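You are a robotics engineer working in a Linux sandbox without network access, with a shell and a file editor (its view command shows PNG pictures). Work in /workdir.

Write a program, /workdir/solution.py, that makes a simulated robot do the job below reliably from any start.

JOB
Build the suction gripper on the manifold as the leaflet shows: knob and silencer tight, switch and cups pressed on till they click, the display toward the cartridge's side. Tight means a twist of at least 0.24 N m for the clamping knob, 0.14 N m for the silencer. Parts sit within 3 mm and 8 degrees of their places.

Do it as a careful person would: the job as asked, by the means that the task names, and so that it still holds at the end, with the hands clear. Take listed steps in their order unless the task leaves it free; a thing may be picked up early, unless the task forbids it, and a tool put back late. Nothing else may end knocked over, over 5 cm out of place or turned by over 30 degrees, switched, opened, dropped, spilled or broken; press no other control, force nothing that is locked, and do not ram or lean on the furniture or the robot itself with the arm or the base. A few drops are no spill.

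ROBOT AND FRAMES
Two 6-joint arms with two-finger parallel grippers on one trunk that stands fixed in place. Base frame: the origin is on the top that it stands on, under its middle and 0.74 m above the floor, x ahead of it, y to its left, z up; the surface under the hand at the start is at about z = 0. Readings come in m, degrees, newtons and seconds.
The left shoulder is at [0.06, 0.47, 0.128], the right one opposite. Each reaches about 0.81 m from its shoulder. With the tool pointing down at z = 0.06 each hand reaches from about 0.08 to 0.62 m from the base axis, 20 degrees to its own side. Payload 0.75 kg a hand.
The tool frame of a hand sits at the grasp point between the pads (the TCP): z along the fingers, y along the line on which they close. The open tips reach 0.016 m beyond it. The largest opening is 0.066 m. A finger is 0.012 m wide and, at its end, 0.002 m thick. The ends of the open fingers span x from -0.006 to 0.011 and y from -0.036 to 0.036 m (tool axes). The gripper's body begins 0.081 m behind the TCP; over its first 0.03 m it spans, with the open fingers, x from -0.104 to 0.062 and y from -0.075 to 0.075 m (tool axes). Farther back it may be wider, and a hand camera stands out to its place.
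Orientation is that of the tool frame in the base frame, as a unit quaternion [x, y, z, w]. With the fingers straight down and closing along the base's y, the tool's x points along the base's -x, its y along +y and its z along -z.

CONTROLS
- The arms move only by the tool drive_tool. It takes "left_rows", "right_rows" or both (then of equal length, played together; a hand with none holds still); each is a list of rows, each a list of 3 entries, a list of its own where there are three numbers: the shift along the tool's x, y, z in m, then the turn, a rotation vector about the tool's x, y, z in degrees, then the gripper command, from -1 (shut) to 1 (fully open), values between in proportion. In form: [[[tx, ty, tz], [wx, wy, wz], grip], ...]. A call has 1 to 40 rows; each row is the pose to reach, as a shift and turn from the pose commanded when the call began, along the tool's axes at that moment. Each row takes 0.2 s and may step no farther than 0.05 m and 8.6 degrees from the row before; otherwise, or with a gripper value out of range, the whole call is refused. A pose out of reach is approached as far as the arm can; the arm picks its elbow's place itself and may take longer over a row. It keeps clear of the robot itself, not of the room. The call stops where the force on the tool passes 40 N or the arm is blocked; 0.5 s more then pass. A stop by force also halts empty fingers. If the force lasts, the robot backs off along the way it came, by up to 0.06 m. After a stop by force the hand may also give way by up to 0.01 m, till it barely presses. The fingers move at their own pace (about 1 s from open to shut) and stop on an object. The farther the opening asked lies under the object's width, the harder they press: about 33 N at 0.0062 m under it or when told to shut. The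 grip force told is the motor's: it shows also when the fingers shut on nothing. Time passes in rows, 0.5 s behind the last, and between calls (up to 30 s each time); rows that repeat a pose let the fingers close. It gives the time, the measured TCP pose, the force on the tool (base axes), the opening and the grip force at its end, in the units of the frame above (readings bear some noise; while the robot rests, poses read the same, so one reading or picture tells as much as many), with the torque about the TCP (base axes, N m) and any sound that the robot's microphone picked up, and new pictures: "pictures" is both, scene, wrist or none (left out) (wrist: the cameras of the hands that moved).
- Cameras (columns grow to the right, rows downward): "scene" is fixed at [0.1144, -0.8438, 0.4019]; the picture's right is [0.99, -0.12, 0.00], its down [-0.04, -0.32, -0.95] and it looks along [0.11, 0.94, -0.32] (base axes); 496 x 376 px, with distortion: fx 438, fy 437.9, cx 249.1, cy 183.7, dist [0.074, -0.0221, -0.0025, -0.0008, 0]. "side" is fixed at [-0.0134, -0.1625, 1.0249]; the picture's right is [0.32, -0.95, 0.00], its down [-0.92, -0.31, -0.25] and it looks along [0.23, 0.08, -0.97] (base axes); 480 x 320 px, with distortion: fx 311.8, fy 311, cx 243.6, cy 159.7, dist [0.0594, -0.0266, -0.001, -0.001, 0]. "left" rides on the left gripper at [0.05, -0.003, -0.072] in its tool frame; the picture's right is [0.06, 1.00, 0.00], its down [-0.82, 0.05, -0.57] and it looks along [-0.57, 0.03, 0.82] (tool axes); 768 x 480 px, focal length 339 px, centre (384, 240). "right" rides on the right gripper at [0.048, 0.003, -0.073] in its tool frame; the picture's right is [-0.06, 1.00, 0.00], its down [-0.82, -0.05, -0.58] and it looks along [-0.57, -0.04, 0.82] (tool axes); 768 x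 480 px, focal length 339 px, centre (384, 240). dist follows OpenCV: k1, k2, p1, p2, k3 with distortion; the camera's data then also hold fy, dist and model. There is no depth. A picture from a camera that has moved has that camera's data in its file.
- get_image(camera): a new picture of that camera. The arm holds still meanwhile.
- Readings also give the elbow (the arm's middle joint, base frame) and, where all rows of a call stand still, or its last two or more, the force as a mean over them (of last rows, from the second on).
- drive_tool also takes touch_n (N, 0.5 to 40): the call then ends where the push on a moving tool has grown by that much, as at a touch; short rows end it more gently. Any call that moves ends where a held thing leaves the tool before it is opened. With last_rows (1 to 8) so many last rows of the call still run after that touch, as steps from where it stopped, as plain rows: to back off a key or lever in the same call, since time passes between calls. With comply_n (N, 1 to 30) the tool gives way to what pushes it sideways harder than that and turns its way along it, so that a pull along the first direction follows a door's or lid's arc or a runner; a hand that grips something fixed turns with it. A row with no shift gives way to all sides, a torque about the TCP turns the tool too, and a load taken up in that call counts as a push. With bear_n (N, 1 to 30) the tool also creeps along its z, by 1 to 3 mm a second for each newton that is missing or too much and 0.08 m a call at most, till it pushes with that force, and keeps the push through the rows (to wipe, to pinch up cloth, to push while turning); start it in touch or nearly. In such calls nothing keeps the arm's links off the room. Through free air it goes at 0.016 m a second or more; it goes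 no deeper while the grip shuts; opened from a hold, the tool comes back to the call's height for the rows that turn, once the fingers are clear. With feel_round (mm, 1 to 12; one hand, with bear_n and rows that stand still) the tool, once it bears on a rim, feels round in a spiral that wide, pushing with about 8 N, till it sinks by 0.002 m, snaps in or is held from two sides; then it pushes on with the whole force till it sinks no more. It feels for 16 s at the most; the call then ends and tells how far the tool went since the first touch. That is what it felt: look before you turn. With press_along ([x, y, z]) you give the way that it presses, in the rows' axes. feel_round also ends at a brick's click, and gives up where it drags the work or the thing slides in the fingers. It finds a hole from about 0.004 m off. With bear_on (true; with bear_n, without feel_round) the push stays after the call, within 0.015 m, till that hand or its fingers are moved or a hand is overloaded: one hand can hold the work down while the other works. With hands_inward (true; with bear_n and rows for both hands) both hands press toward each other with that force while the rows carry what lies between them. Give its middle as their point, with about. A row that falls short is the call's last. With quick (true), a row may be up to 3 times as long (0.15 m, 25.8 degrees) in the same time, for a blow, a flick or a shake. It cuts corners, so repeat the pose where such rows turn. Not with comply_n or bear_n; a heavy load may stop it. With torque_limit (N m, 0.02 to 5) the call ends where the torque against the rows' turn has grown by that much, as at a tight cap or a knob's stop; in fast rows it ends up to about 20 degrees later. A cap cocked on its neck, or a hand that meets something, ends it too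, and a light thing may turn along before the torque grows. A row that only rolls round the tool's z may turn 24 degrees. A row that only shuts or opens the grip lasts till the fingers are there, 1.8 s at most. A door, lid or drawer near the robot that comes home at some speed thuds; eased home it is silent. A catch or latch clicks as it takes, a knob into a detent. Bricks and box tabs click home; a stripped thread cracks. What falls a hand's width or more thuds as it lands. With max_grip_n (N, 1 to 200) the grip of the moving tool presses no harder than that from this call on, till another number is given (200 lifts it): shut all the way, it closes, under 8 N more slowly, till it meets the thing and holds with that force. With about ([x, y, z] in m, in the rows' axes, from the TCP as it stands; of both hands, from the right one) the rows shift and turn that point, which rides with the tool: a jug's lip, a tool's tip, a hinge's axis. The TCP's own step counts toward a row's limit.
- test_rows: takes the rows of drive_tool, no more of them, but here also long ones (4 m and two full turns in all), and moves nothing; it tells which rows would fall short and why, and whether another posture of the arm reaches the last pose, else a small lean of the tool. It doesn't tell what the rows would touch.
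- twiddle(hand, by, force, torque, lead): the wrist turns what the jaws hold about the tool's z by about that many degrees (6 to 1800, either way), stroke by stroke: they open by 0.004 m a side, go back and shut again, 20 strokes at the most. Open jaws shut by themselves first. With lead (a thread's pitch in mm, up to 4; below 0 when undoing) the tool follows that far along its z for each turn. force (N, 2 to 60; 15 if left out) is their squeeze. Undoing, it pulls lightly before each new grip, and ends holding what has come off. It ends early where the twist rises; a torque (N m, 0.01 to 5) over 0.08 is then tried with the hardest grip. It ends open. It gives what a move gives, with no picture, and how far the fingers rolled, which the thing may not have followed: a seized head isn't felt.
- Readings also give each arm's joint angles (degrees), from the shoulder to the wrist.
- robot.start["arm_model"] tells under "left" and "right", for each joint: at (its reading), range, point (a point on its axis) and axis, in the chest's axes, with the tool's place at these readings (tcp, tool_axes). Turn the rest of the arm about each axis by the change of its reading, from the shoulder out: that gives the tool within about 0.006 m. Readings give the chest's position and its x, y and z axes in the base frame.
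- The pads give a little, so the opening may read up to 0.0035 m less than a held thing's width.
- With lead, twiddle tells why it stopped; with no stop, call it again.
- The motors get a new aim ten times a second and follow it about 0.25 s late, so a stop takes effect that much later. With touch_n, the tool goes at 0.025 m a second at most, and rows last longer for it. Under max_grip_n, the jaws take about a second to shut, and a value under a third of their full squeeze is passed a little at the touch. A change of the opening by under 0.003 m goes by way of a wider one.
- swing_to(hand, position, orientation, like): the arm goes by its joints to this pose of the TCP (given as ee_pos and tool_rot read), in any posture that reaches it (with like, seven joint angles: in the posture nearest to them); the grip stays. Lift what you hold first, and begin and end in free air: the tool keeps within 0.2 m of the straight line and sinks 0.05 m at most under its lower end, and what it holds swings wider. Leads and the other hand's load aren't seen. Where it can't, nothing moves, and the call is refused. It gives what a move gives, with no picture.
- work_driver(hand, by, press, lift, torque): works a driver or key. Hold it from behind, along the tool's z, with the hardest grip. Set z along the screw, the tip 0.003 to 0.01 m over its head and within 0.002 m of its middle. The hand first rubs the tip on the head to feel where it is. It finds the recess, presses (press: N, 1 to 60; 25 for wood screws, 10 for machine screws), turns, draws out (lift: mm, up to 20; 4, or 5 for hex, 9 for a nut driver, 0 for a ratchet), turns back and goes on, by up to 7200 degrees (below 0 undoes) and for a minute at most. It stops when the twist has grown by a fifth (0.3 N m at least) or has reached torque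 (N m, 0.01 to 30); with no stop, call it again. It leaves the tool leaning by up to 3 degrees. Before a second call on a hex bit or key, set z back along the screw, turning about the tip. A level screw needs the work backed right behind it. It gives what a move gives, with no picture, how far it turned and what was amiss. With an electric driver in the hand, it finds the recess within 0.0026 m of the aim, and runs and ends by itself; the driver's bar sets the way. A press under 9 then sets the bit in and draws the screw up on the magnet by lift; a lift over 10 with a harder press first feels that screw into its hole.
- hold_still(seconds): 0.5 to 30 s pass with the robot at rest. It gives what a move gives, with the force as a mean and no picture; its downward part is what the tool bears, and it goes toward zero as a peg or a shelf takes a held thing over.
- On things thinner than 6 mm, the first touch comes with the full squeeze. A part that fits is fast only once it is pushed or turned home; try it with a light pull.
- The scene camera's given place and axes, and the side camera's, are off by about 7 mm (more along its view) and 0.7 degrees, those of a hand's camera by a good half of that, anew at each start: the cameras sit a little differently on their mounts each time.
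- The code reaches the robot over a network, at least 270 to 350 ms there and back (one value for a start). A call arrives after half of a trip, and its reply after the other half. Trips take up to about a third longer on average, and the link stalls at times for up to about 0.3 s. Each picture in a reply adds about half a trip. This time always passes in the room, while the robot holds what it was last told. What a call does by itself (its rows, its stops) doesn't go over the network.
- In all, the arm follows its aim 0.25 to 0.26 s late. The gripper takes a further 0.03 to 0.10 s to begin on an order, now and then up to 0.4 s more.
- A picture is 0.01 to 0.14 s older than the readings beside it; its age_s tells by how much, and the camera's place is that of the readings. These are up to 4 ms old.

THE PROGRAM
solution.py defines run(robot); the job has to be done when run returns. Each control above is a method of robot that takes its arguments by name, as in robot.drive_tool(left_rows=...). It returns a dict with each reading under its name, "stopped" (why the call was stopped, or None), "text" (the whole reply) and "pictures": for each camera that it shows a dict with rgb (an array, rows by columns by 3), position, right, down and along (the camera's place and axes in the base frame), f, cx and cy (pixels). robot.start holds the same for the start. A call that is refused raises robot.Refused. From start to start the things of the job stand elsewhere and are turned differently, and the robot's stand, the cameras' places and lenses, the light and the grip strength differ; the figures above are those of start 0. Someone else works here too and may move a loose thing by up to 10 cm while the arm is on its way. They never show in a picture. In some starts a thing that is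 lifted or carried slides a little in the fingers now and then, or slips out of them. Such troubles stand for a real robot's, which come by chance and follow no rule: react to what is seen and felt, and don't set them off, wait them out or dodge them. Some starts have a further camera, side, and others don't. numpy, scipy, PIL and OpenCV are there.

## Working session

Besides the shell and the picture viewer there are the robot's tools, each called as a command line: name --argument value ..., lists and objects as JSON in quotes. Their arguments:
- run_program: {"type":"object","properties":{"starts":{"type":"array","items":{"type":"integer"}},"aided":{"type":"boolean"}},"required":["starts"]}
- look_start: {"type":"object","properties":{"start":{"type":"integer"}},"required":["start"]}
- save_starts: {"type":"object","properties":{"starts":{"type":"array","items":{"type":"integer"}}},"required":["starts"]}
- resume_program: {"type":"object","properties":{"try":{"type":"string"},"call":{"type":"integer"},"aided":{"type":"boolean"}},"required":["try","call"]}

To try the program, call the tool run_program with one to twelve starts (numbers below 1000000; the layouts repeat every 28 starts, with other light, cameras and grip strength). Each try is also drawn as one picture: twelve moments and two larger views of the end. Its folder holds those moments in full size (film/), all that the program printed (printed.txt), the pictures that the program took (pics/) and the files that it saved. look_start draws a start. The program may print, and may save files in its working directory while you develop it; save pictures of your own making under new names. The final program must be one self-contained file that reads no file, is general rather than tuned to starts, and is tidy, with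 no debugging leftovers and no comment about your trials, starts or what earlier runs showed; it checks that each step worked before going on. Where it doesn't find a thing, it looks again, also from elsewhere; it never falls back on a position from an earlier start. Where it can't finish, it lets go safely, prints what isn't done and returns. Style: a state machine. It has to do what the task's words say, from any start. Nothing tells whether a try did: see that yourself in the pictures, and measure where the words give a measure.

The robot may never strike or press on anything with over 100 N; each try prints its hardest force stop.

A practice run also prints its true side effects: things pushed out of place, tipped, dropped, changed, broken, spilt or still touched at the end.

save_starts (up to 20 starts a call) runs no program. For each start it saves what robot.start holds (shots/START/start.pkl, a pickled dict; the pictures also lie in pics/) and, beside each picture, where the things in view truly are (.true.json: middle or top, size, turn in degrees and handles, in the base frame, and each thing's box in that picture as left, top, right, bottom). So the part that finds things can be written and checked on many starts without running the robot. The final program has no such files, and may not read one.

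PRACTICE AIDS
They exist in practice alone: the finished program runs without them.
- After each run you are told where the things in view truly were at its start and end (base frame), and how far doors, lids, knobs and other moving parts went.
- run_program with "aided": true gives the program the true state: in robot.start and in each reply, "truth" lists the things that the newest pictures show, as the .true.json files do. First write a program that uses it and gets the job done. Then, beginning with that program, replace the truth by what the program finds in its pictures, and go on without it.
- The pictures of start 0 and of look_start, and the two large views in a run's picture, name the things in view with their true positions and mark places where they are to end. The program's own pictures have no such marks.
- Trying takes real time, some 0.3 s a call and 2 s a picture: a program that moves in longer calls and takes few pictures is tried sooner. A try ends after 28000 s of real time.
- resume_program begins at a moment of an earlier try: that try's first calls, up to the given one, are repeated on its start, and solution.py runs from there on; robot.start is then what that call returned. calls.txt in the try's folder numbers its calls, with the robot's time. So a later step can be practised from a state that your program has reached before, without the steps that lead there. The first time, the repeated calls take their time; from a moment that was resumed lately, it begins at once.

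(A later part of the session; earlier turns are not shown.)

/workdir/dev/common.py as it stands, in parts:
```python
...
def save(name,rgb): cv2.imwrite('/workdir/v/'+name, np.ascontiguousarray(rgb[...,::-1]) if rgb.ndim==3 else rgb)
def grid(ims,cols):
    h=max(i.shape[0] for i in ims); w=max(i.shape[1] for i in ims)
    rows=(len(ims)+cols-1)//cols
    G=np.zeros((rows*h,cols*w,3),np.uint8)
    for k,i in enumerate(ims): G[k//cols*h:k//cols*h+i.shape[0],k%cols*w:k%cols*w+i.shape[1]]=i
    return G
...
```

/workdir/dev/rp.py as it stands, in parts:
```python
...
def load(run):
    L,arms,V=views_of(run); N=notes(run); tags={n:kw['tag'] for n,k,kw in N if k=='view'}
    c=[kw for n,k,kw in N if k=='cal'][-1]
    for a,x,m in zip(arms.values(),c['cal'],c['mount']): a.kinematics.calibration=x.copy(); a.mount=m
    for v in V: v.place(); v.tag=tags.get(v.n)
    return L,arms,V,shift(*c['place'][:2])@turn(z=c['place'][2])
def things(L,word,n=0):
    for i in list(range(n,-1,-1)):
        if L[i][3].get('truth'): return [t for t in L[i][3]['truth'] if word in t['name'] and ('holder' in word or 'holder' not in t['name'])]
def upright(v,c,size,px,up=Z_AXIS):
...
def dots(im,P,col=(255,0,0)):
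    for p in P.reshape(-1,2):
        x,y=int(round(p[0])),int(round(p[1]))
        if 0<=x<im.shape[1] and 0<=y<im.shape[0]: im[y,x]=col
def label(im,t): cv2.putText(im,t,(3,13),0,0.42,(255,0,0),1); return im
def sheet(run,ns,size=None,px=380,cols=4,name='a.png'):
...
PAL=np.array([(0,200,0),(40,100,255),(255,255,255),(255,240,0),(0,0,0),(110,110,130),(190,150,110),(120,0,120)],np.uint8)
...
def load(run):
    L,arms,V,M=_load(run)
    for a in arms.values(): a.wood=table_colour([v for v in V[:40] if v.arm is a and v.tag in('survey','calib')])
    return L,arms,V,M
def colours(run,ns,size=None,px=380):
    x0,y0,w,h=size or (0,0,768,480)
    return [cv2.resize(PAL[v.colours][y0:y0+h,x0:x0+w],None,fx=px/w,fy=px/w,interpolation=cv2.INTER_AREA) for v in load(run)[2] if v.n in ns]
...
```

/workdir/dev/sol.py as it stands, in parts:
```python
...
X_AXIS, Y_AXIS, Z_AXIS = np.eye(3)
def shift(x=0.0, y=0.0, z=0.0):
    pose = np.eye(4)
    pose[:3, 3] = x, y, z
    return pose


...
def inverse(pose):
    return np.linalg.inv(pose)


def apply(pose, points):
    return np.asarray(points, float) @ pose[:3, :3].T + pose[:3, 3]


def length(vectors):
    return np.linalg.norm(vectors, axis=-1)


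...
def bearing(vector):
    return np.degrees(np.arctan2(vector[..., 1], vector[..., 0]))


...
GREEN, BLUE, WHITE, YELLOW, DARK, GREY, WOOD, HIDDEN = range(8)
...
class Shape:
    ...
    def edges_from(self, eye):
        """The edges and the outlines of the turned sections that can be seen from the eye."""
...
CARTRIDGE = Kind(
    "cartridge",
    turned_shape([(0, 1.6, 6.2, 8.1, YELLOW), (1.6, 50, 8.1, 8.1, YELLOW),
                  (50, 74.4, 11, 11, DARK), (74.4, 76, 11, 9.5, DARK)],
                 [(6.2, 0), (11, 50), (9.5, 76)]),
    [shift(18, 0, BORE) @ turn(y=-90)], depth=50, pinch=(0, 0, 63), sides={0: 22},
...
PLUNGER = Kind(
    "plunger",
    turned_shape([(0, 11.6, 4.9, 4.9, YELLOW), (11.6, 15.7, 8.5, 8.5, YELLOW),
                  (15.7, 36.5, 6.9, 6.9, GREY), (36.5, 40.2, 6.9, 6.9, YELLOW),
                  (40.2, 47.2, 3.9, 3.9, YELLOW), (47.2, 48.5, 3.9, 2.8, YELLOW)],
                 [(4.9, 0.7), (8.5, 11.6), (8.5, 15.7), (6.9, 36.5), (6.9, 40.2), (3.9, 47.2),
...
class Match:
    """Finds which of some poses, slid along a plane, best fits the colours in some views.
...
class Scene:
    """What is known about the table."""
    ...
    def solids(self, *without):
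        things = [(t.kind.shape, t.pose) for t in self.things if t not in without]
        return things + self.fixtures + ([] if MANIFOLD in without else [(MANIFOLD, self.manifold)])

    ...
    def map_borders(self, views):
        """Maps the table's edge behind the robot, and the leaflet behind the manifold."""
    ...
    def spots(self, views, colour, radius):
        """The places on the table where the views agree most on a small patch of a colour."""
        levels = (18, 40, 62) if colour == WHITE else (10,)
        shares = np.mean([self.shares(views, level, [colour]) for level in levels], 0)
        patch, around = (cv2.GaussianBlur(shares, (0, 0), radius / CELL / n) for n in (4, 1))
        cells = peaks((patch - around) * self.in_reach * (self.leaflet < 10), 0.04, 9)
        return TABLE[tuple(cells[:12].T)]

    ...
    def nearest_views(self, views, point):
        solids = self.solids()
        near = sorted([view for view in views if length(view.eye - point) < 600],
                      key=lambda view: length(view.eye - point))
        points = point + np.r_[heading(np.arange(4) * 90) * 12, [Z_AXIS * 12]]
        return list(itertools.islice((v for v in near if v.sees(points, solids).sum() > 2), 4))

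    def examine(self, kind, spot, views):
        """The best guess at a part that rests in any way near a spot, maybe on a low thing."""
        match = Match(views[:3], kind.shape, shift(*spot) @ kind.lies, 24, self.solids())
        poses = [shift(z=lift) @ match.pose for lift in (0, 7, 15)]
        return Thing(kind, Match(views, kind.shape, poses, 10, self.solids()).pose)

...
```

```bash
cd /workdir && grep -v "  steer" runs/017_start72/dbg.txt | cut -c1-220 | head -90
```

```text
[0 0s] STATE survey None
[50 101s] STATE calibrate None
[50 101s] spotted ['left', 'left', 'right', 'right', 'right', 'right', 'right']
[88 188s] calibrated ['l', 'l', 'r', 'r', 'r', 'r', 'r', 'r', 'r', 'r', 'r', 'r', 'r', 'r', 'r', 'l', 'l', 'l', 'l', 'l', 'l', 'l', 'l'] [ 429.47 -100.14    0.28] [2.7 0.8 2.5 2.3 2.1 2.5 1.5 1.9 2.1 2.3 1.9 1.4 1.4 2.6 
[88 188s] STATE search None
[88 188s]   find cup 1.92 [ 302.08 -201.53   11.28]
[88 188s]   find cup 1.7 [ 380.97 -492.61   14.03]
[88 188s]   find cup 1.64 [ 517.04 -151.15   12.94]
[88 188s]   find cup 1.63 [ 228.68 -346.34   11.82]
[88 188s]   find cross plate 1.53 [448.27 184.72   7.46]
[88 188s]   find switch 1.48 [249.79 -62.97  20.79]
[88 188s]   find silencer 1.4 [203.65  -4.72  35.11]
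[88 188s]   find switch 0.77 [202.22  -3.65  32.32]
[88 188s]   find plunger 1.41 [538.2    1.66  25.1 ]
[88 188s]   find plunger 1.37 [537.24   1.68  25.78]
[88 188s]   find plunger 1.31 [ 223.4  -148.59   26.02]
[88 188s]   find plunger 1.27 [ 153.81 -126.87   23.01]
[88 188s]   find plunger 1.19 [ 224.25 -147.81   25.05]
[88 188s]   find plunger 1.12 [ 267.26 -391.38   25.81]
[88 188s]   find cartridge 1.05 [257.13 227.56   9.6 ]
[88 188s]   find plunger 0.74 [249.24 237.47  15.17]
[88 188s]   find cartridge 0.72 [584.39  -8.81  28.94]
[88 188s]   find knob 1.32 [ 167.9  -241.18   13.71]
[88 188s] THINGS cup(302,-201,11|0) cup(380,-492,14|0) cup(517,-151,13|0) cup(228,-345,12|0) cro(450,185,7|0) swi(250,-62,21|0) sil(205,-3,35|0) plu(539,1,25|0) plu(538,1,26|1) plu(224,-147,26|0) plu(154,-125,23|0) car(2
[88 188s] STATE choose None
[88 188s] PLAN cup right seat None cost 7.34 [ 0.   48.    0.03  0.  ] from [ 517.04 -151.15   12.95] to [190.  72.   0.]
[88 188s] STATE reach cup
[93 231s] sight cup 0.99 0.97 64 [0. 0. 0.] [ 0.27  0.02 -0.4   0.01  0.03  0.  ]
[95 234s] sight cup 1.0 0.96 68 [0. 0. 0.] [-0.1  -0.02  0.37 -0.02  0.14  0.  ]
[95 234s] STATE grasp cup
[97 238s] sight cup 1.0 0.96 70 [0.   0.47 0.  ] [-0.28 -0.34  0.37 -0.02  0.15  0.  ]
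[104 246s] gripped 30.0 33.0
[105 247s] held 0.95 55 [-0.74  0.01 -1.32  0.01  0.05 -0.  ] open 30.0
[105 247s]   truth cup [-0.4  0.1 -0.3] yaw 105.0 tilt 0 mine 0.36
[105 247s] STATE carry cup
[107 254s] STATE set_down cup
[108 255s] held 0.94 55 [ 0.08  0.05 -0.11  0.16 -0.37 -0.  ] open 30.0
[108 255s]   truth cup [-0.8 -0.7 -1.5] yaw 180.0 tilt 0 mine 0.53
[112 260s] STATE release cup
[113 262s] eased [-0.06 -0.26  2.35  0.1  -0.34  0.01] F [-0.6 -4.7 -2. ] open 30.0
[114 263s] let go [ 0.83 -0.23  2.54  0.12 -0.5   0.01] F [1.6 4.2 0.8] open 47.0
[115 266s] STATE check cup
[117 268s] sight cup 1.0 0.95 64 [0.86 0.   0.  ] [-0.37 -0.62  1.69 -0.01  0.04 -0.  ]
[117 268s]   truth cup [-1.2 -1.1 -1.3] yaw 179.0 tilt 0 mine 0.04
[117 268s] STATE choose cup
[117 268s] PLAN cartridge left seat None cost 53.23 [90.   73.   44.2   0.51] from [259.   225.15   9.14] to [151.03 192.85   8.02]
[117 268s] STATE reach cartridge
[122 282s] sight cartridge 0.39 0.25 82 [ 1.14 -1.14  0.  ] [ 0.    0.15 -0.31  1.06  0.68  4.22]
[122 282s] SETBACK the cartridge is not where it was
[122 282s] STATE recover cartridge
[124 286s] STATE look_near cartridge
[132 306s] THINGS cup(302,-201,11|0) cup(380,-492,14|0) cup(192,73,14|0) cup(228,-345,12|0) cro(450,185,7|0) swi(250,-62,21|0) sil(205,-3,35|0) plu(539,1,25|0) plu(538,1,26|1) plu(224,-147,26|0) plu(154,-125,23|0) kno(16
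[132 306s] STATE choose cartridge
[132 306s] PLAN cartridge right seat 0 cost 2.32 [-67.5   30.     0.97   1.35] from [408.48 -99.17  38.53] to [ 447.47 -100.05   39.3 ]
[132 306s] STATE reach cartridge
[137 318s] sight cartridge -0.67 0.25 71 [ -2.29 -16.     0.  ] [-1.85  0.87  1.83 -0.13  1.29  4.03]
[137 318s] SETBACK the cartridge is not where it was
[137 318s] STATE recover cartridge
[139 321s] STATE look_near cartridge
[147 340s] THINGS cup(302,-201,11|0) cup(380,-492,14|0) cup(192,73,14|0) cup(228,-345,12|0) cro(450,185,7|0) swi(250,-62,21|0) sil(205,-3,35|0) plu(539,1,25|0) plu(538,1,26|1) plu(224,-147,26|0) plu(154,-125,23|0) kno(16
[147 340s] STATE choose cartridge
[147 340s] STATE survey None
[196 448s] STATE search None
[196 448s]   find cartridge 1.05 [257.1  228.41  10.42]
[196 448s] THINGS cup(302,-201,11|0) cup(380,-492,14|0) cup(192,73,14|0) cup(228,-345,12|0) cro(450,185,7|0) swi(250,-62,21|0) sil(205,-3,35|0) plu(539,1,25|0) plu(538,1,26|1) plu(224,-147,26|0) plu(154,-125,23|0) kno(16
[196 448s] STATE choose None
[196 448s] PLAN cartridge left seat None cost 52.23 [90.   72.   43.7   0.01] from [257.   228.39  10.27] to [149.03 192.85   8.02]
[196 448s] STATE reach cartridge
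[201 465s] sight cartridge 0.44 0.3 85 [ 2.29 -3.43  0.  ] [ 0.21  0.09 -0.54  0.28  0.2   4.8 ]
[203 468s] sight cartridge 0.36 0.22 85 [ 3.48 -3.48  0.  ] [-0.48 -0.12 -0.42 -1.74 -1.31 -0.28]
[203 468s] SETBACK the cartridge is not where it was
[203 468s] STATE recover cartridge
[205 472s] STATE look_near cartridge
[213 492s] THINGS cup(302,-201,11|0) cup(380,-492,14|0) cup(192,73,14|0) cup(228,-345,12|0) cro(450,185,7|0) swi(250,-62,21|0) sil(205,-3,35|0) plu(539,1,25|0) plu(538,1,26|1) plu(224,-147,26|0) plu(154,-125,23|0) kno(16
[213 492s] STATE choose cartridge
[213 492s] PLAN cartridge right seat 0 cost 2.32 [-67.5   30.     0.97   1.35] from [408.41 -99.28  38.55] to [ 447.47 -100.05   39.3 ]
[213 492s] STATE reach cartridge
[218 504s] sight cartridge -0.67 0.19 71 [ -2.29 -16.     0.  ] [-1.87  0.58  1.47 -0.06  0.96  2.09]
[218 504s] SETBACK the cartridge is not where it was
[218 504s] STATE recover cartridge
[220 507s] STATE look_near cartridge
[228 526s] THINGS cup(302,-201,11|0) cup(380,-492,14|0) cup(192,73,14|0) cup(228,-345,12|0) cro(450,185,7|0) swi(250,-62,21|0) sil(205,-3,35|0) plu(539,1,25|0) plu(538,1,26|1) plu(224,-147,26|0) plu(154,-125,23|0) kno(16
[228 526s] STATE choose cartridge
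[228 526s] STATE survey None
[277 633s] STATE search None
[277 633s]   find cartridge 1.05 [256.7  228.15   9.7 ]
[277 633s] THINGS cup(302,-201,11|0) cup(380,-492,14|0) cup(192,73,14|0) cup(228,-345,12|0) cro(450,185,7|0) swi(250,-62,21|0) sil(205,-3,35|0) plu(539,1,25|0) plu(538,1,26|1) plu(224,-147,26|0) plu(154,-125,23|0) kno(16
[277 633s] STATE choose None
[277 633s] PLAN cartridge left seat None cost 52.23 [90.   72.   43.7   0.01] from [256.67 228.2    9.6 ] to [151.03 192.85   8.02]
[277 633s] STATE reach cartridge
```

```bash
cd /workdir && python3 dev/build.py >/dev/null; cd dev && cat > t38.py <<'E'
from rp import *
import sys
run='/workdir/runs/017_start72'
L,arms,V,M=load(run)
for t in L[0][3]['truth']: print(t['name'],[round(x*1000) for x in t.get('middle',t.get('top',[0,0,0]))] if 0 else {k:v for k,v in t.items() if k not in('name','box','boxes')})
ims=sheet(run,[122,201,203],px=600,name=None)+colours(run,[122,201,203],px=600)
save('a.png',grid(ims,3))
E
python3 t38.py | cut -c1-200
```

```text
ejector cartridge {'centre': [0.244, 0.251, 0.01], 'size': [0.022, 0.076, 0.022], 'yaw': -144.0, 'tilt': 12, 'foot_top_z': [-0.005, 0.025]}
cross plate {'centre': [0.45, 0.185, 0.006], 'size': [0.158, 0.158, 0.012], 'yaw': 87.0, 'tilt': 0, 'foot_top_z': [0.0, 0.012]}
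spring plunger {'centre': [0.267, -0.391, 0.025], 'size': [0.017, 0.017, 0.049], 'yaw': 90.0, 'tilt': 0, 'foot_top_z': [0.0, 0.049]}
spring plunger {'centre': [0.153, -0.125, 0.025], 'size': [0.017, 0.017, 0.049], 'yaw': -48.0, 'tilt': 0, 'foot_top_z': [0.0, 0.049]}
spring plunger {'centre': [0.538, 0.001, 0.025], 'size': [0.017, 0.017, 0.049], 'yaw': -159.0, 'tilt': 0, 'foot_top_z': [0.0, 0.049]}
spring plunger {'centre': [0.223, -0.148, 0.025], 'size': [0.017, 0.017, 0.049], 'yaw': -75.0, 'tilt': 0, 'foot_top_z': [0.0, 0.049]}
clamping knob {'centre': [0.168, -0.241, 0.014], 'size': [0.036, 0.036, 0.028], 'yaw': 74.0, 'tilt': 0, 'foot_top_z': [0.0, 0.028]}
silencer {'centre': [0.204, -0.004, 0.033], 'size': [0.025, 0.025, 0.066], 'yaw': 137.0, 'tilt': 0, 'foot_top_z': [0.0, 0.066]}
vacuum switch {'centre': [0.249, -0.062, 0.022], 'size': [0.024, 0.028, 0.043], 'yaw': -109.0, 'tilt': 0, 'foot_top_z': [0.0, 0.043]}
suction cup {'centre': [0.517, -0.151, 0.013], 'size': [0.034, 0.034, 0.026], 'yaw': 104.0, 'tilt': 0, 'foot_top_z': [0.0, 0.026]}
suction cup {'centre': [0.225, -0.347, 0.013], 'size': [0.034, 0.034, 0.026], 'yaw': 102.0, 'tilt': 0, 'foot_top_z': [0.0, 0.026]}
suction cup {'centre': [0.381, -0.493, 0.013], 'size': [0.034, 0.034, 0.026], 'yaw': 84.0, 'tilt': 0, 'foot_top_z': [0.0, 0.026]}
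suction cup {'centre': [0.302, -0.2, 0.013], 'size': [0.034, 0.034, 0.026], 'yaw': 102.0, 'tilt': 0, 'foot_top_z': [0.0, 0.026]}
fittings holder {'centre': [0.29, 0.135, 0.012], 'size': [0.16, 0.084, 0.025], 'yaw': -90.0, 'tilt': 0, 'foot_top_z': [0.0, 0.025]}
plunger holder {'centre': [0.39, -0.34, 0.008], 'size': [0.184, 0.044, 0.016], 'yaw': -90.0, 'tilt': 0, 'foot_top_z': [0.0, 0.016]}
leaflet {'centre': [0.682, -0.11, 0.133], 'size': [0.42, 0.193, 0.265], 'yaw': -93.0, 'tilt': 0, 'foot_top_z': [0.0, 0.265]}
```

View /workdir/v/a.png

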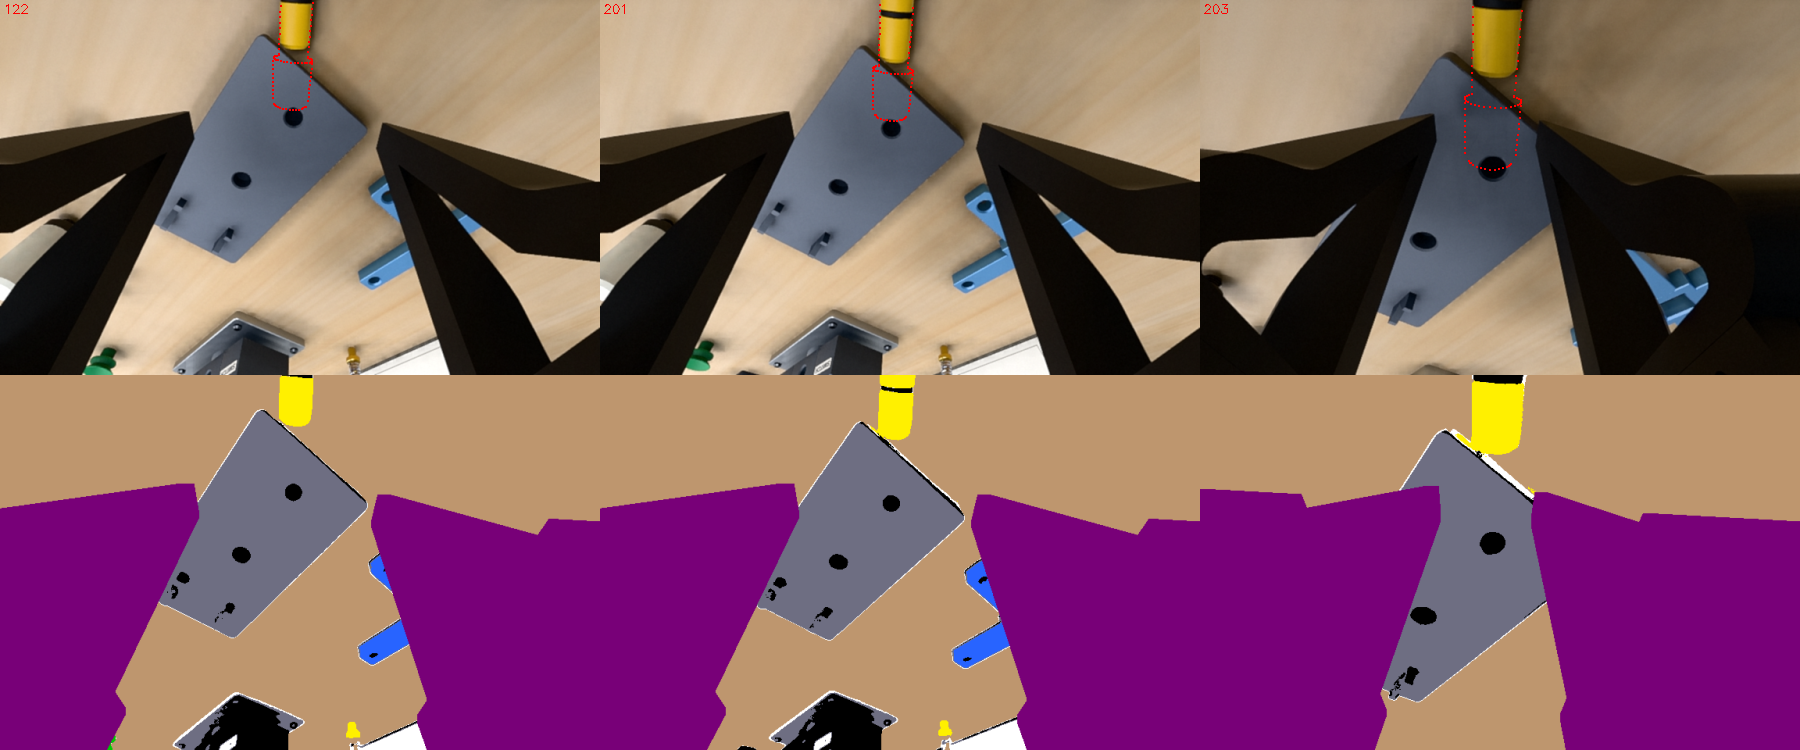

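```bash
cd /workdir/dev && cat t30.py t19.py common.py harness.py | head -220
```

```text
from rp import *
import sys
run=sys.argv[1]; spot=np.array([float(sys.argv[2]),float(sys.argv[3]),0])
L,arms,V,M=load(run); V=[v for v in V if v.tag in('survey','calib')]
sc=Scene(list(arms.values())); sc.calibration.place=np.r_[M[:2,3],bearing(M[:3,0])]; sc.map_borders(V[:36])
ims=[]
for VV in (V[:36],V[36:56],V[56:76]):
    near=sc.nearest_views(VV,spot+Z_AXIS*15)
    print([ (v.n,v.arm.side,round(length(v.eye-spot))) for v in near])
    if near:
        m=sc.examine(SILENCER,spot,near); print(m.merit,apply(m.pose,SILENCER.shape.middle))
        for v in near:
            m=sc.examine(SILENCER,spot,[v]); print('  ',v.n,m.merit,apply(m.pose,SILENCER.shape.middle))
    for v in near:
        im,proj=upright(v,spot+Z_AXIS*30,140,180); ims.append(label(im,str(v.n)))
        keep=v.rgb; v.rgb=PAL[v.colours]; ims.append(upright(v,spot+Z_AXIS*30,140,180)[0]); v.rgb=keep
save('a.png',grid(ims,8))
# offline dry run of search + choose
from rp import *
import sys,time
for run in sys.argv[1:]:
    L,arms,V,M=load(run); V=[v for v in V if v.tag in('survey','calib')] or V[:32]
    job=Job(FakeRobot(L[0][3])); job.arms[:]=arms.values(); sc=job.scene; sc.calibration.place=np.r_[M[:2,3],bearing(M[:3,0])]
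    for a in job.arms: a.wood=table_colour([v for v in V if v.arm is a])
    S.say=lambda *a: a[0] in ('THINGS','PLAN','display') and print(*a)
    t=time.time(); job.views=V; sc.map_borders(V); job.search(); print(time.time()-t); sc.find_display(sc.loose(SWITCH)[0],V); print(job.choose(),time.time()-t)
    job.arm=job.arms[0]; b=S._io.BytesIO(); S._P(b).dump(job); z=S._zl.compress(b.getvalue(),1); print(len(z),thaw(z).scene.things[0].kind.name)
import pickle, json, glob, numpy as np, cv2
def start(i): return pickle.load(open(f'/workdir/shots/{i}/start.pkl','rb'))
def truth(i):
    out=[]
    for f in sorted(glob.glob(f'/workdir/shots/{i}/pics/*.true.json')):
        for t in json.load(open(f))['things']:
            if not any(o['name']==t['name'] and o.get('centre')==t.get('centre') for o in out): out.append(t)
    return out
def save(name,rgb): cv2.imwrite('/workdir/v/'+name, np.ascontiguousarray(rgb[...,::-1]) if rgb.ndim==3 else rgb)
def grid(ims,cols):
    h=max(i.shape[0] for i in ims); w=max(i.shape[1] for i in ims)
    rows=(len(ims)+cols-1)//cols
    G=np.zeros((rows*h,cols*w,3),np.uint8)
    for k,i in enumerate(ims): G[k//cols*h:k//cols*h+i.shape[0],k%cols*w:k%cols*w+i.shape[1]]=i
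    return G
def log(run):
    import os
    if not os.path.exists(run): run=sorted(glob.glob(f'/workdir/runs/{run}*'))[-1]
    f=open(run+'/log.pkl','rb'); out=[]
    while True:
        try: out.append(pickle.load(f))
        except Exception: break
    return out
def rgb(p):
    if 'rgb' not in p: p['rgb']=cv2.imdecode(p['png'],1)
    return p['rgb']
import re
def extra(text):
    return [l for l in text.split('\n') if not re.match(r'(time|left_|right_|chest|left joints|right joints)',l)]
def project(p,X):
    X=np.asarray(X,float); Rm=np.array([p['right'],p['down'],p['along']]); c=(X-p['position'])@Rm.T
    x,y=c[...,0]/c[...,2],c[...,1]/c[...,2]
    if 'dist' in p:
        k1,k2,p1,p2,k3=p['dist']; r2=np.minimum(x*x+y*y,1.5); g=1+k1*r2+k2*r2*r2
        x,y=x*g+2*p1*x*y+p2*(r2+2*x*x), y*g+p1*(r2+2*y*y)+2*p2*x*y
    return np.stack([x*p['f']+p['cx'],y*p.get('fy',p['f'])+p['cy']],-1)
def ortho(p,z=0,x0=0.7,x1=-0.1,y0=0.6,y1=-0.55,res=0.002):
    X,Y=np.meshgrid(np.arange(x0,x1,-res),np.arange(y0,y1,-res),indexing='ij')
    uv=project(p,np.stack([X,Y,X*0+z],-1)).astype(np.float32)
    return cv2.remap(rgb(p),uv[...,0],uv[...,1],cv2.INTER_LINEAR)
def pic(L,n): return list(L[n][3]['pictures'].values())[0]
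def crop(im,x0,y0,w,h,z,ticks=20,gamma=1.0):
    c=cv2.resize(np.ascontiguousarray(im[y0:y0+h,x0:x0+w]),None,fx=z,fy=z,interpolation=cv2.INTER_CUBIC)
    if gamma!=1: c=(255*(c/255.)**gamma).astype(np.uint8)
    if ticks:
        for x in range(-(-x0//ticks)*ticks,x0+w,ticks):
            X=int((x-x0+.5)*z); cv2.line(c,(X,0),(X,6),(0,255,255)); cv2.putText(c,str(x),(X-12,17),0,0.38,(0,255,255))
        for y in range(-(-y0//ticks)*ticks,y0+h,ticks):
            Y=int((y-y0+.5)*z); cv2.line(c,(0,Y),(6,Y),(0,255,255)); cv2.putText(c,str(y),(7,Y+4),0,0.38,(0,255,255))
    return c
def plot(series,w=400,h=260,title='',xr=None,yr=None,lines=False):
    im=np.full((h,w,3),255,np.uint8); X=np.concatenate([np.ravel(s[0]) for s in series]); Y=np.concatenate([np.ravel(s[1]) for s in series])
    xr=xr or (X.min(),X.max()+1e-9); yr=yr or (Y.min(),Y.max()+1e-9)
    f=lambda x,y:(int(40+(x-xr[0])/(xr[1]-xr[0])*(w-50)),int(h-22-(y-yr[0])/(yr[1]-yr[0])*(h-42)))
    for k in range(5):
        x=xr[0]+(xr[1]-xr[0])*k/4; y=yr[0]+(yr[1]-yr[0])*k/4
        cv2.line(im,f(x,yr[0]),f(x,yr[1]),(225,225,225)); cv2.line(im,f(xr[0],y),f(xr[1],y),(225,225,225))
        cv2.putText(im,f'{x:.3g}',(f(x,y)[0]-14,h-6),0,0.35,(0,0,0)); cv2.putText(im,f'{y:.3g}',(0,f(x,y)[1]+3),0,0.35,(0,0,0))
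    if yr[0]<0<yr[1]: cv2.line(im,f(xr[0],0),f(xr[1],0),(120,120,120))
    for s,c in zip(series,[(220,0,0),(0,140,0),(0,0,230),(230,140,0),(160,0,200),(0,170,190),(0,0,0)]*9):
        P=[f(x,y) for x,y in zip(np.ravel(s[0]),np.ravel(s[1]))]
        for i,p in enumerate(P):
            cv2.circle(im,p,2,c,-1)
            if lines and i: cv2.line(im,P[i-1],p,c)
    cv2.putText(im,title,(45,13),0,0.45,(0,0,0)); return im
import pickle as _pk, time as _time, traceback as _tb
np.set_printoptions(precision=2, suppress=True, linewidth=220)
_S = {'log': None, 'notes': None, 'txt': None, 't': 0, 't0': _time.time()}
class _Log:
    def __init__(s, robot):
        s._r = robot; s.start = robot.start; s.Refused = robot.Refused; s._f = open('log.pkl', 'wb'); s._n = -1; s.truth = robot.start.get('truth')
        s._put('start', {}, robot.start)
    def _put(s, name, kw, r):
        q = dict(r); s._n += 1; _S['t'] = r.get('time', _S['t']); s.truth = r.get('truth') or s.truth
        q['pictures'] = {c: {**{k: v for k, v in p.items() if k != 'rgb'}, 'png': cv2.imencode('.png', p['rgb'])[1]} for c, p in (r.get('pictures') or {}).items()}
        _pk.dump((s._n, name, kw, q), s._f); s._f.flush()
        ex = [l for l in r['text'].split('\n') if not re.match(r'(time|left_|right_|chest|left joints|right joints|taken|every row|stops so far)', l)]
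        if ex: say('   >>', name, ' | '.join(ex)[:330])
    def __getattr__(s, name):
        fn = getattr(s._r, name)
        def call(**kw):
            try: r = fn(**kw)
            except s.Refused as e: say('REFUSED', name, e); raise
            s._put(name, kw, r); return r
        return call
def say(*a):
    if _S['txt']: print('[%d %.0fs]' % (_S['log']._n if _S['log'] else 0, _S['t']), *[round(float(x), 2) if isinstance(x, (float, np.floating)) else x for x in a], file=_S['txt'], flush=True)
def note(kind, **kw):
    if _S['notes']: _pk.dump((_S['log']._n, kind, kw), _S['notes']); _S['notes'].flush()
def true_things(word): return [t for t in (_S['log'].truth or []) if word in t['name'] and 'holder' not in t['name']] if _S['log'] else []
def _wrap(fn):
    def run(robot):
        _S['txt'] = open('dbg.txt', 'w'); _S['notes'] = open('notes.pkl', 'wb'); _S['log'] = _Log(robot); _S['t0'] = _time.time()
        try: fn(_S['log'])
        except Exception: say(_tb.format_exc()[-900:]); print(_tb.format_exc()[-200:])
        say('real', _time.time() - _S['t0'], 'cpu', _time.process_time())
    return run
import io as _io, zlib as _zl
class _P(_pk.Pickler):
    def persistent_id(s, o):
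        if isinstance(o, Kind): return ('k', KINDS.index(o))
        if isinstance(o, (_Log, View)): return ('robot', 0)
        if isinstance(o, type) and o in (Job, Arm, Kinematics, Scene, Planner, Calibration, Thing, Move, Shape, Piece): return ('g', o.__name__)
class _U(_pk.Unpickler):
    def persistent_load(s, p): return KINDS[p[1]] if p[0] == 'k' else globals()[p[1]] if p[0] == 'g' else _S['log']
def checkpoint(job, state):
    say('STATE', state.__name__, job.move and job.move.kind.name)
    b = _io.BytesIO(); _P(b).dump(job); note('state', name=state.__name__, job=_zl.compress(b.getvalue(), 1))
def thaw(blob): return _U(_io.BytesIO(_zl.decompress(blob))).load()
def _offset(scene):
    m = np.round((scene.manifold[:2, 3] - (30, 0)) / 50) * 50 + (30, 0)
    return shift(*m) @ inverse(scene.manifold)
def TRUE_COMPARE(scene):
    say('THINGS', ' '.join('%s(%.0f,%.0f,%.0f|%.0f)' % (t.kind.name[:3], *apply(_offset(scene), t.middle), angle_between(t.pose[:3, 2], Z_AXIS)) for t in scene.loose()), 'missing', [k.name for k in scene.missing()])
def TRUE_REPORT(scene, thing):
    T = true_things(thing.kind.name)
    if not T: return
    pose = _offset(scene) @ (scene.seat(thing.kind, thing.seat) if thing.seat is not None else thing.pose); mid = apply(pose, thing.kind.shape.middle)
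    t = min(T, key=lambda t: length(np.array(t['centre']) * 1000 - mid))
    say('TRUTH' if thing.seat is not None else '  truth', thing.kind.name, (np.array(t['centre']) * 1000 - mid).round(1), 'yaw', t['yaw'], 'tilt', t.get('tilt', 0), 'mine', angle_between(pose[:3, 2], Z_AXIS))
```

```bash
cd /workdir/dev && cat > t38.py <<'E'
from rp import *
import sys
run='/workdir/runs/017_start72'
L,arms,V,M=load(run); V=[v for v in V if v.tag in('survey','calib')]
sc=Scene(list(arms.values())); sc.calibration.place=np.r_[M[:2,3],bearing(M[:3,0])]; sc.map_borders(V[:36])
print(things(L,'cartridge',88))
sp=sc.spots(V[:36],YELLOW,PLUNGER.shape.radius); print(sp)
spot=min(sp,key=lambda s:length(s-(244,251,0)))
near=sc.nearest_views(V[:36],spot+Z_AXIS*15); ims=[]
th=sc.examine(CARTRIDGE,spot,near); print(th.middle)
for v in near:
    im,proj=upright(v,spot+Z_AXIS*10,160,240); ims.append(label(im,str(v.n)))
    e=CARTRIDGE.shape.edges_from(apply(inverse(th.pose),v.eye)); dots(im,proj(apply(th.pose,e[:,:3])))
    keep=v.rgb; v.rgb=PAL[v.colours]; ims.append(upright(v,spot+Z_AXIS*10,160,240)[0]); v.rgb=keep
save('a.png',grid(ims,4))
for k,l in enumerate(CARTRIDGE.lies):
    m=Match(near[:3],CARTRIDGE.shape,[shift(*spot)@l],24,sc.solids()); print(k,round(m.merit,2),apply(m.pose,CARTRIDGE.shape.middle).round())
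E
python3 t38.py | cut -c1-200
```

```text
[{'name': 'ejector cartridge', 'centre': [0.244, 0.251, 0.01], 'size': [0.022, 0.076, 0.022], 'yaw': -144.0, 'tilt': 12, 'foot_top_z': [-0.005, 0.025]}]
[[ 244.  246.    0.]
 [ 270. -392.    0.]
 [ 156. -124.    0.]
 [ 536.    0.    0.]
 [ 226. -148.    0.]
 [ 570.    4.    0.]
 [ 190. -168.    0.]]
[256.   224.96  10.27]
0 -0.27 [265. 222.  10.]
1 -0.42 [268. 249.  10.]
2 -0.42 [266. 263.  10.]
3 -0.33 [263. 267.  10.]
4 -0.32 [261. 265.  10.]
5 -0.25 [259. 253.  10.]
6 -0.13 [249. 251.  10.]
7 0.19 [242. 251.  10.]
8 0.62 [241. 249.  10.]
9 0.58 [241. 248.  10.]
10 0.12 [239. 249.  10.]
11 -0.16 [247. 258.  10.]
12 -0.15 [249. 268.  10.]
13 -0.22 [247. 270.  10.]
14 -0.41 [251. 270.  10.]
15 -0.16 [268. 224.  10.]
16 -0.02 [265. 225.  10.]
17 0.12 [259. 225.  10.]
18 0.25 [254. 225.  10.]
19 0.43 [254. 225.  10.]
20 0.59 [256. 227.  10.]
21 0.51 [263. 224.  10.]
22 0.27 [266. 224.  10.]
23 -0.02 [268. 222.  10.]
24 0.2 [235. 261.  38.]
```

View /workdir/v/a.png

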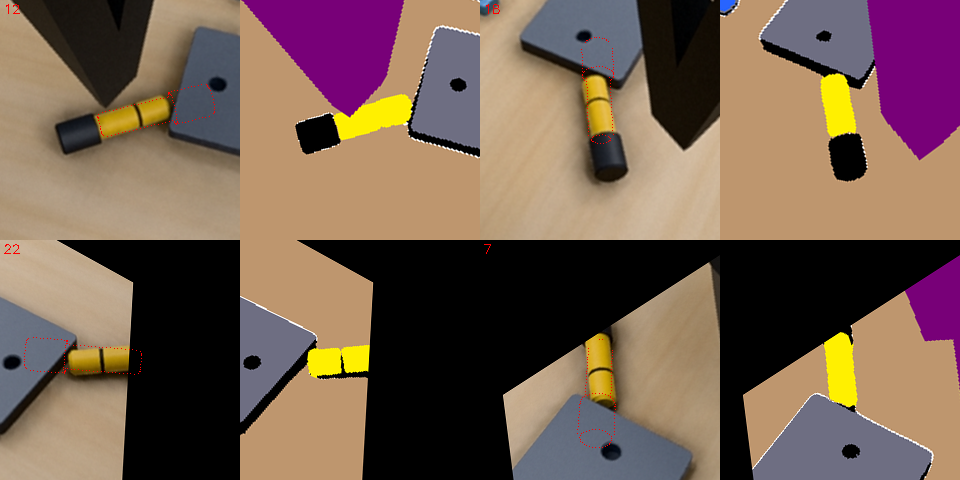

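```bash
cd /workdir && awk -F'[][ ]' '$2>=88 && $2<=212' runs/017_start75/dbg.txt | grep -v "STATE\|truth" | cut -c1-200 | tail -75
```

```text
[113 262s] eased [-0.16 -1.15  0.89 -0.03 -0.04 -0.16] F [ 0.1  1.8 -0.4] open 31.9
[114 263s] let go [-0.19 -1.2   1.   -0.12  0.02 -0.17] F [0.7 2.6 0.5] open 46.8
[117 268s] sight cup 0.99 0.92 67 [0.86 0.86 0.  ] [-0.1  -0.08  0.65  0.   -0.01  0.  ]
[117 268s] PLAN cup left seat None cost 7.05 [ 0. 48.  0.  0.] from [266.64  56.01  13.51] to [218. -40.   0.]
[123 283s] sight cup 0.96 0.94 62 [1.14 0.   0.  ] [-0.56  0.05 -1.25  0.03  0.06  0.  ]
[125 287s] sight cup 1.0 0.95 66 [ 0.57 -0.57  0.  ] [-0.55  0.75  1.1  -0.16 -0.05  0.  ]
[125 287s]   steer [0.19 0.26 0.74] [-0.46  1.    1.   -0.48 -1.  ]
[127 290s] sight cup 1.0 0.93 69 [0. 0. 0.] [-0.   -0.13  0.17 -0.1  -0.01  0.  ]
[127 290s]   steer [-0.15 -0.35 -2.43] [-1.    1.    1.    0.83 -1.  ]
[128 291s]   steer [-0.27 -0.3   0.29] [-1.    1.    1.    0.83 -1.  ]
[129 292s] gripped 30.1 33.0
[130 294s] held 0.91 54 [ 1.42  0.02 -0.43  0.01  0.01 -0.  ] open 30.1
[133 300s] held 0.9 54 [ 0.05 -0.01 -0.07 -0.11 -0.13  0.  ] open 30.1
[134 302s]   steer [ 0.17 -0.1  -5.2 ] [-1.  1.  1.  1. -1.]
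[135 303s]   steer [ 0.67 -0.87 -1.61] [-1.  1.  1.  1. -1.]
[136 304s]   steer [ 0.66 -0.79 -1.6 ] [-1.  1.  1.  1. -1.]
[138 307s] eased [-1.68 -0.23  0.91 -0.09  0.24  0.1 ] F [-0.6  3.4 -0.5] open 30.1
[139 308s] let go [-2.16 -0.35  1.22 -0.16  0.33  0.11] F [-2.   3.4 -1.4] open 47.0
[142 313s] sight cup 1.0 0.94 64 [ 0.86 -1.71  0.  ] [-0.53  0.11 -0.33  0.04  0.06  0.  ]
[142 313s] PLAN silencer left seat None cost 16.11 [97.5  74.    0.19  0.03] from [464.41 117.19  12.39] to [ 93.5  -57.42  12.5 ]
[146 323s] sight silencer 0.91 0.75 135 [0.   1.14 0.  ] [ 0.07 -0.23 -0.51  0.24 -0.93  0.14]
[148 327s] sight silencer 0.96 0.82 131 [0.77 0.   0.  ] [-0.77 -0.12  1.09 -0.08  0.32 -0.22]
[148 327s]   steer [0.55 0.24 2.2 ] [-1.  1.  1. -1. -1.]
[150 330s] sight silencer 0.91 0.62 132 [0. 0. 0.] [ 0.33 -0.04 -0.33 -0.04  0.17  0.02]
[150 330s]   steer [ 0.64 -0.44 -2.32] [-1.    1.    1.   -0.29 -1.  ]
[151 331s]   steer [ 0.01 -0.15  0.08] [-1.    1.    1.   -0.29 -1.  ]
[152 333s] gripped 23.4 25.0
[153 334s] held 0.6 118 [-0.52 -0.07 -2.21 -0.02  1.61 -0.81] open 23.4
[156 343s] held 0.62 116 [-0.02  0.04  0.08 -0.   -0.14 -0.01] open 23.4
[157 345s]   steer [ 0.9  -0.12 -5.4 ] [-0.14  1.    1.   -1.   -1.  ]
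[158 346s]   steer [ 1.21 -1.21 -0.77] [-0.14  1.    1.   -1.   -1.  ]
[159 348s] eased [-0.16 -0.33 -2.06  0.    0.31 -0.02] F [ 0.2 -2.1 -0.3] open 23.4
[160 349s] let go [ 0.36 -0.78 -1.21 -0.1   0.04 -0.01] F [ 0.6 -5.4 -0.1] open 39.4
[163 354s] sight silencer 0.95 0.83 97 [-1.71 -1.71  0.  ] [ 0.08  0.34  1.14 -0.32 -0.18 -0.06]
[163 354s] PLAN cartridge left seat 0 cost 46.82 [-67.5   31.    44.86   1.96] from [237.01 290.16  22.05] to [394.5   47.51  39.3 ]
[167 365s] sight cartridge 0.64 0.31 104 [6.86 5.71 0.  ] [-0.03 -0.08  0.25 -0.13  0.16 -0.17]
[169 368s] sight cartridge 0.59 0.3 102 [1.74 0.87 0.  ] [ 0.24 -0.07 -0.1  -0.56  0.73 -0.36]
[169 368s]   steer [ 2.56  0.93 -0.5 ] [ 1.  1.  1.  1. -1.]
[170 369s]   steer [1.96 0.73 1.09] [-1.  1.  1.  1. -1.]
[172 372s] sight cartridge 0.61 0.3 100 [1.74 1.74 0.  ] [-0.57 -0.5  -0.33 -0.15  0.22  0.55]
[172 372s]   steer [ 1.14  1.87 -2.6 ] [-1.  1.  1.  1. -1.]
[173 373s]   steer [ 0.78  1.12 -1.8 ] [-1.  1.  1.  1. -1.]
[174 374s]   steer [ 0.5   1.12 -1.6 ] [-1.  1.  1.  1. -1.]
[175 375s]   steer [-0.1   0.92 -1.39] [-1.  1.  1.  1. -1.]
[176 376s]   steer [-0.06  0.84 -1.49] [-1.  1.  1.  1. -1.]
[177 378s]    >> drive_tool stopped in row 1 (left hand): the force on the tool passed its limit at 40 N (the readings are from after the stop); the commanded pose is now the measured one
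[177 378s] gripped 15.1 22.0
[177 378s] SETBACK the fingers did not close well on the cartridge
[181 384s] PLAN cartridge left seat 0 cost 7.42 [-75.    29.     2.52   4.9 ] from [247.   297.84  21.87] to [394.5   47.51  39.3 ]
[185 391s] sight cartridge 0.6 0.36 108 [  9.14 -16.     0.  ] [ 1.24 -0.58  0.16 -0.85  1.44 -2.37]
[187 394s] sight cartridge 0.64 0.35 104 [-0.87 -0.87  0.  ] [ 0.43  0.82  0.25 -0.31  0.63  1.57]
[187 394s]   steer [-0.72  0.13  0.44] [ 1.  1.  1.  1. -1.]
[189 397s] sight cartridge 0.63 0.27 101 [3.48 1.74 0.  ] [ 1.17  0.62 -0.18  0.9  -1.58 -0.52]
[189 397s]   steer [ 5.03  2.38 -2.84] [-1.  1.  1.  1. -1.]
[190 399s]   steer [ 2.67  2.79 -1.69] [-1.  1.  1.  1. -1.]
[191 400s]   steer [-2.09 -0.93  1.92] [-1.  1.  1.  1. -1.]
[192 401s]   steer [ 0.77 -1.56  1.07] [ 1.  1. -1.  1.  1.]
[193 402s]   steer [-0.71 -0.13 -0.12] [ 1.  1. -1.  1.  1.]
[194 403s] gripped 0.0 22.0
[194 403s] SETBACK the fingers did not close well on the cartridge
[196 408s] PLAN cartridge left seat 0 cost 3.89 [-67.5   31.     1.93   1.96] from [261.59 283.57  22.1 ] to [394.5   47.51  39.3 ]
[200 415s] sight cartridge 0.62 0.33 104 [-4.57 -2.29  0.  ] [ 0.03 -0.03  0.1  -0.6   1.03 -0.74]
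[202 418s] sight cartridge 0.62 0.31 102 [-0.87 -0.87  0.  ] [ 0.27  0.24  0.15  0.37 -0.66  0.13]
[202 418s]   steer [-0.7  -0.36  1.21] [ 1.  1.  1.  1. -1.]
[204 421s] sight cartridge 0.59 0.32 100 [2.61 1.74 0.  ] [-0.92 -0.93 -0.39  0.15 -0.28  0.15]
[204 421s]   steer [ 1.29  0.79 -3.15] [ 1.  1.  1.  1. -1.]
[205 423s]   steer [ 0.94  0.84 -1.94] [-1.  1.  1.  1. -1.]
[206 424s]   steer [ 0.7   0.83 -1.73] [-1.  1.  1.  1. -1.]
[207 425s]   steer [ 0.68  0.81 -1.72] [-1.  1.  1.  1. -1.]
[208 426s]   steer [ 0.6   0.77 -1.81] [-1.  1.  1.  1. -1.]
[209 427s]   steer [ 0.56  0.7  -1.79] [-1.  1.  1.  1. -1.]
[210 428s]   steer [ 0.54  0.72 -1.69] [-1.  1.  1.  1. -1.]
[211 429s]    >> drive_tool stopped in row 1 (left hand): the force on the tool passed its limit at 40 N (the readings are from after the stop); the commanded pose is now the measured one
[211 429s] gripped 11.9 22.0
[211 429s] SETBACK the fingers did not close well on the cartridge
```

```bash
cd /workdir/dev && cat > t38.py <<'E'
from rp import *
import sys
run='/workdir/runs/017_start75'
L,arms,V,M=load(run)
for n in (0,88,170,180,215): print(n,things(L,'cartridge',n),things(L,'fittings holder',n))
ns=[v.n for v in V if 160<v.n<215]; print(ns)
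ims=sheet(run,ns[:6],px=600,name=None)
save('a.png',grid(ims,3))
E
python3 t38.py | cut -c1-400
```

```text
0 [{'name': 'ejector cartridge', 'centre': [0.217, 0.275, 0.024], 'size': [0.022, 0.076, 0.022], 'yaw': -53.0, 'tilt': 12, 'foot_top_z': [0.009, 0.039]}] [{'name': 'fittings holder', 'centre': [0.231, 0.285, 0.012], 'size': [0.16, 0.084, 0.025], 'yaw': -89.0, 'tilt': 0, 'foot_top_z': [0.0, 0.025]}]
88 [{'name': 'ejector cartridge', 'centre': [0.217, 0.275, 0.024], 'size': [0.022, 0.076, 0.022], 'yaw': -53.0, 'tilt': 12, 'foot_top_z': [0.009, 0.039]}] [{'name': 'fittings holder', 'centre': [0.231, 0.285, 0.012], 'size': [0.16, 0.084, 0.025], 'yaw': -89.0, 'tilt': 0, 'foot_top_z': [0.0, 0.025]}]
170 [{'name': 'ejector cartridge', 'centre': [0.217, 0.275, 0.024], 'size': [0.022, 0.076, 0.022], 'yaw': -53.0, 'tilt': 12, 'foot_top_z': [0.009, 0.039]}] [{'name': 'fittings holder', 'centre': [0.231, 0.285, 0.012], 'size': [0.16, 0.084, 0.025], 'yaw': -89.0, 'tilt': 0, 'foot_top_z': [0.0, 0.025]}]
180 [{'name': 'ejector cartridge', 'centre': [0.227, 0.265, 0.024], 'size': [0.022, 0.076, 0.022], 'yaw': -60.0, 'tilt': 6, 'foot_top_z': [0.01, 0.038]}] [{'name': 'fittings holder', 'centre': [0.242, 0.271, 0.012], 'size': [0.16, 0.084, 0.025], 'yaw': -97.0, 'tilt': 0, 'foot_top_z': [0.0, 0.025]}]
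215 [{'name': 'ejector cartridge', 'centre': [0.229, 0.258, 0.024], 'size': [0.022, 0.076, 0.022], 'yaw': -61.0, 'tilt': 14, 'foot_top_z': [0.009, 0.04]}] [{'name': 'fittings holder', 'centre': [0.246, 0.262, 0.012], 'size': [0.16, 0.084, 0.025], 'yaw': -97.0, 'tilt': 0, 'foot_top_z': [0.0, 0.025]}]
[163, 167, 169, 172, 185, 187, 189, 200, 202, 204]
```

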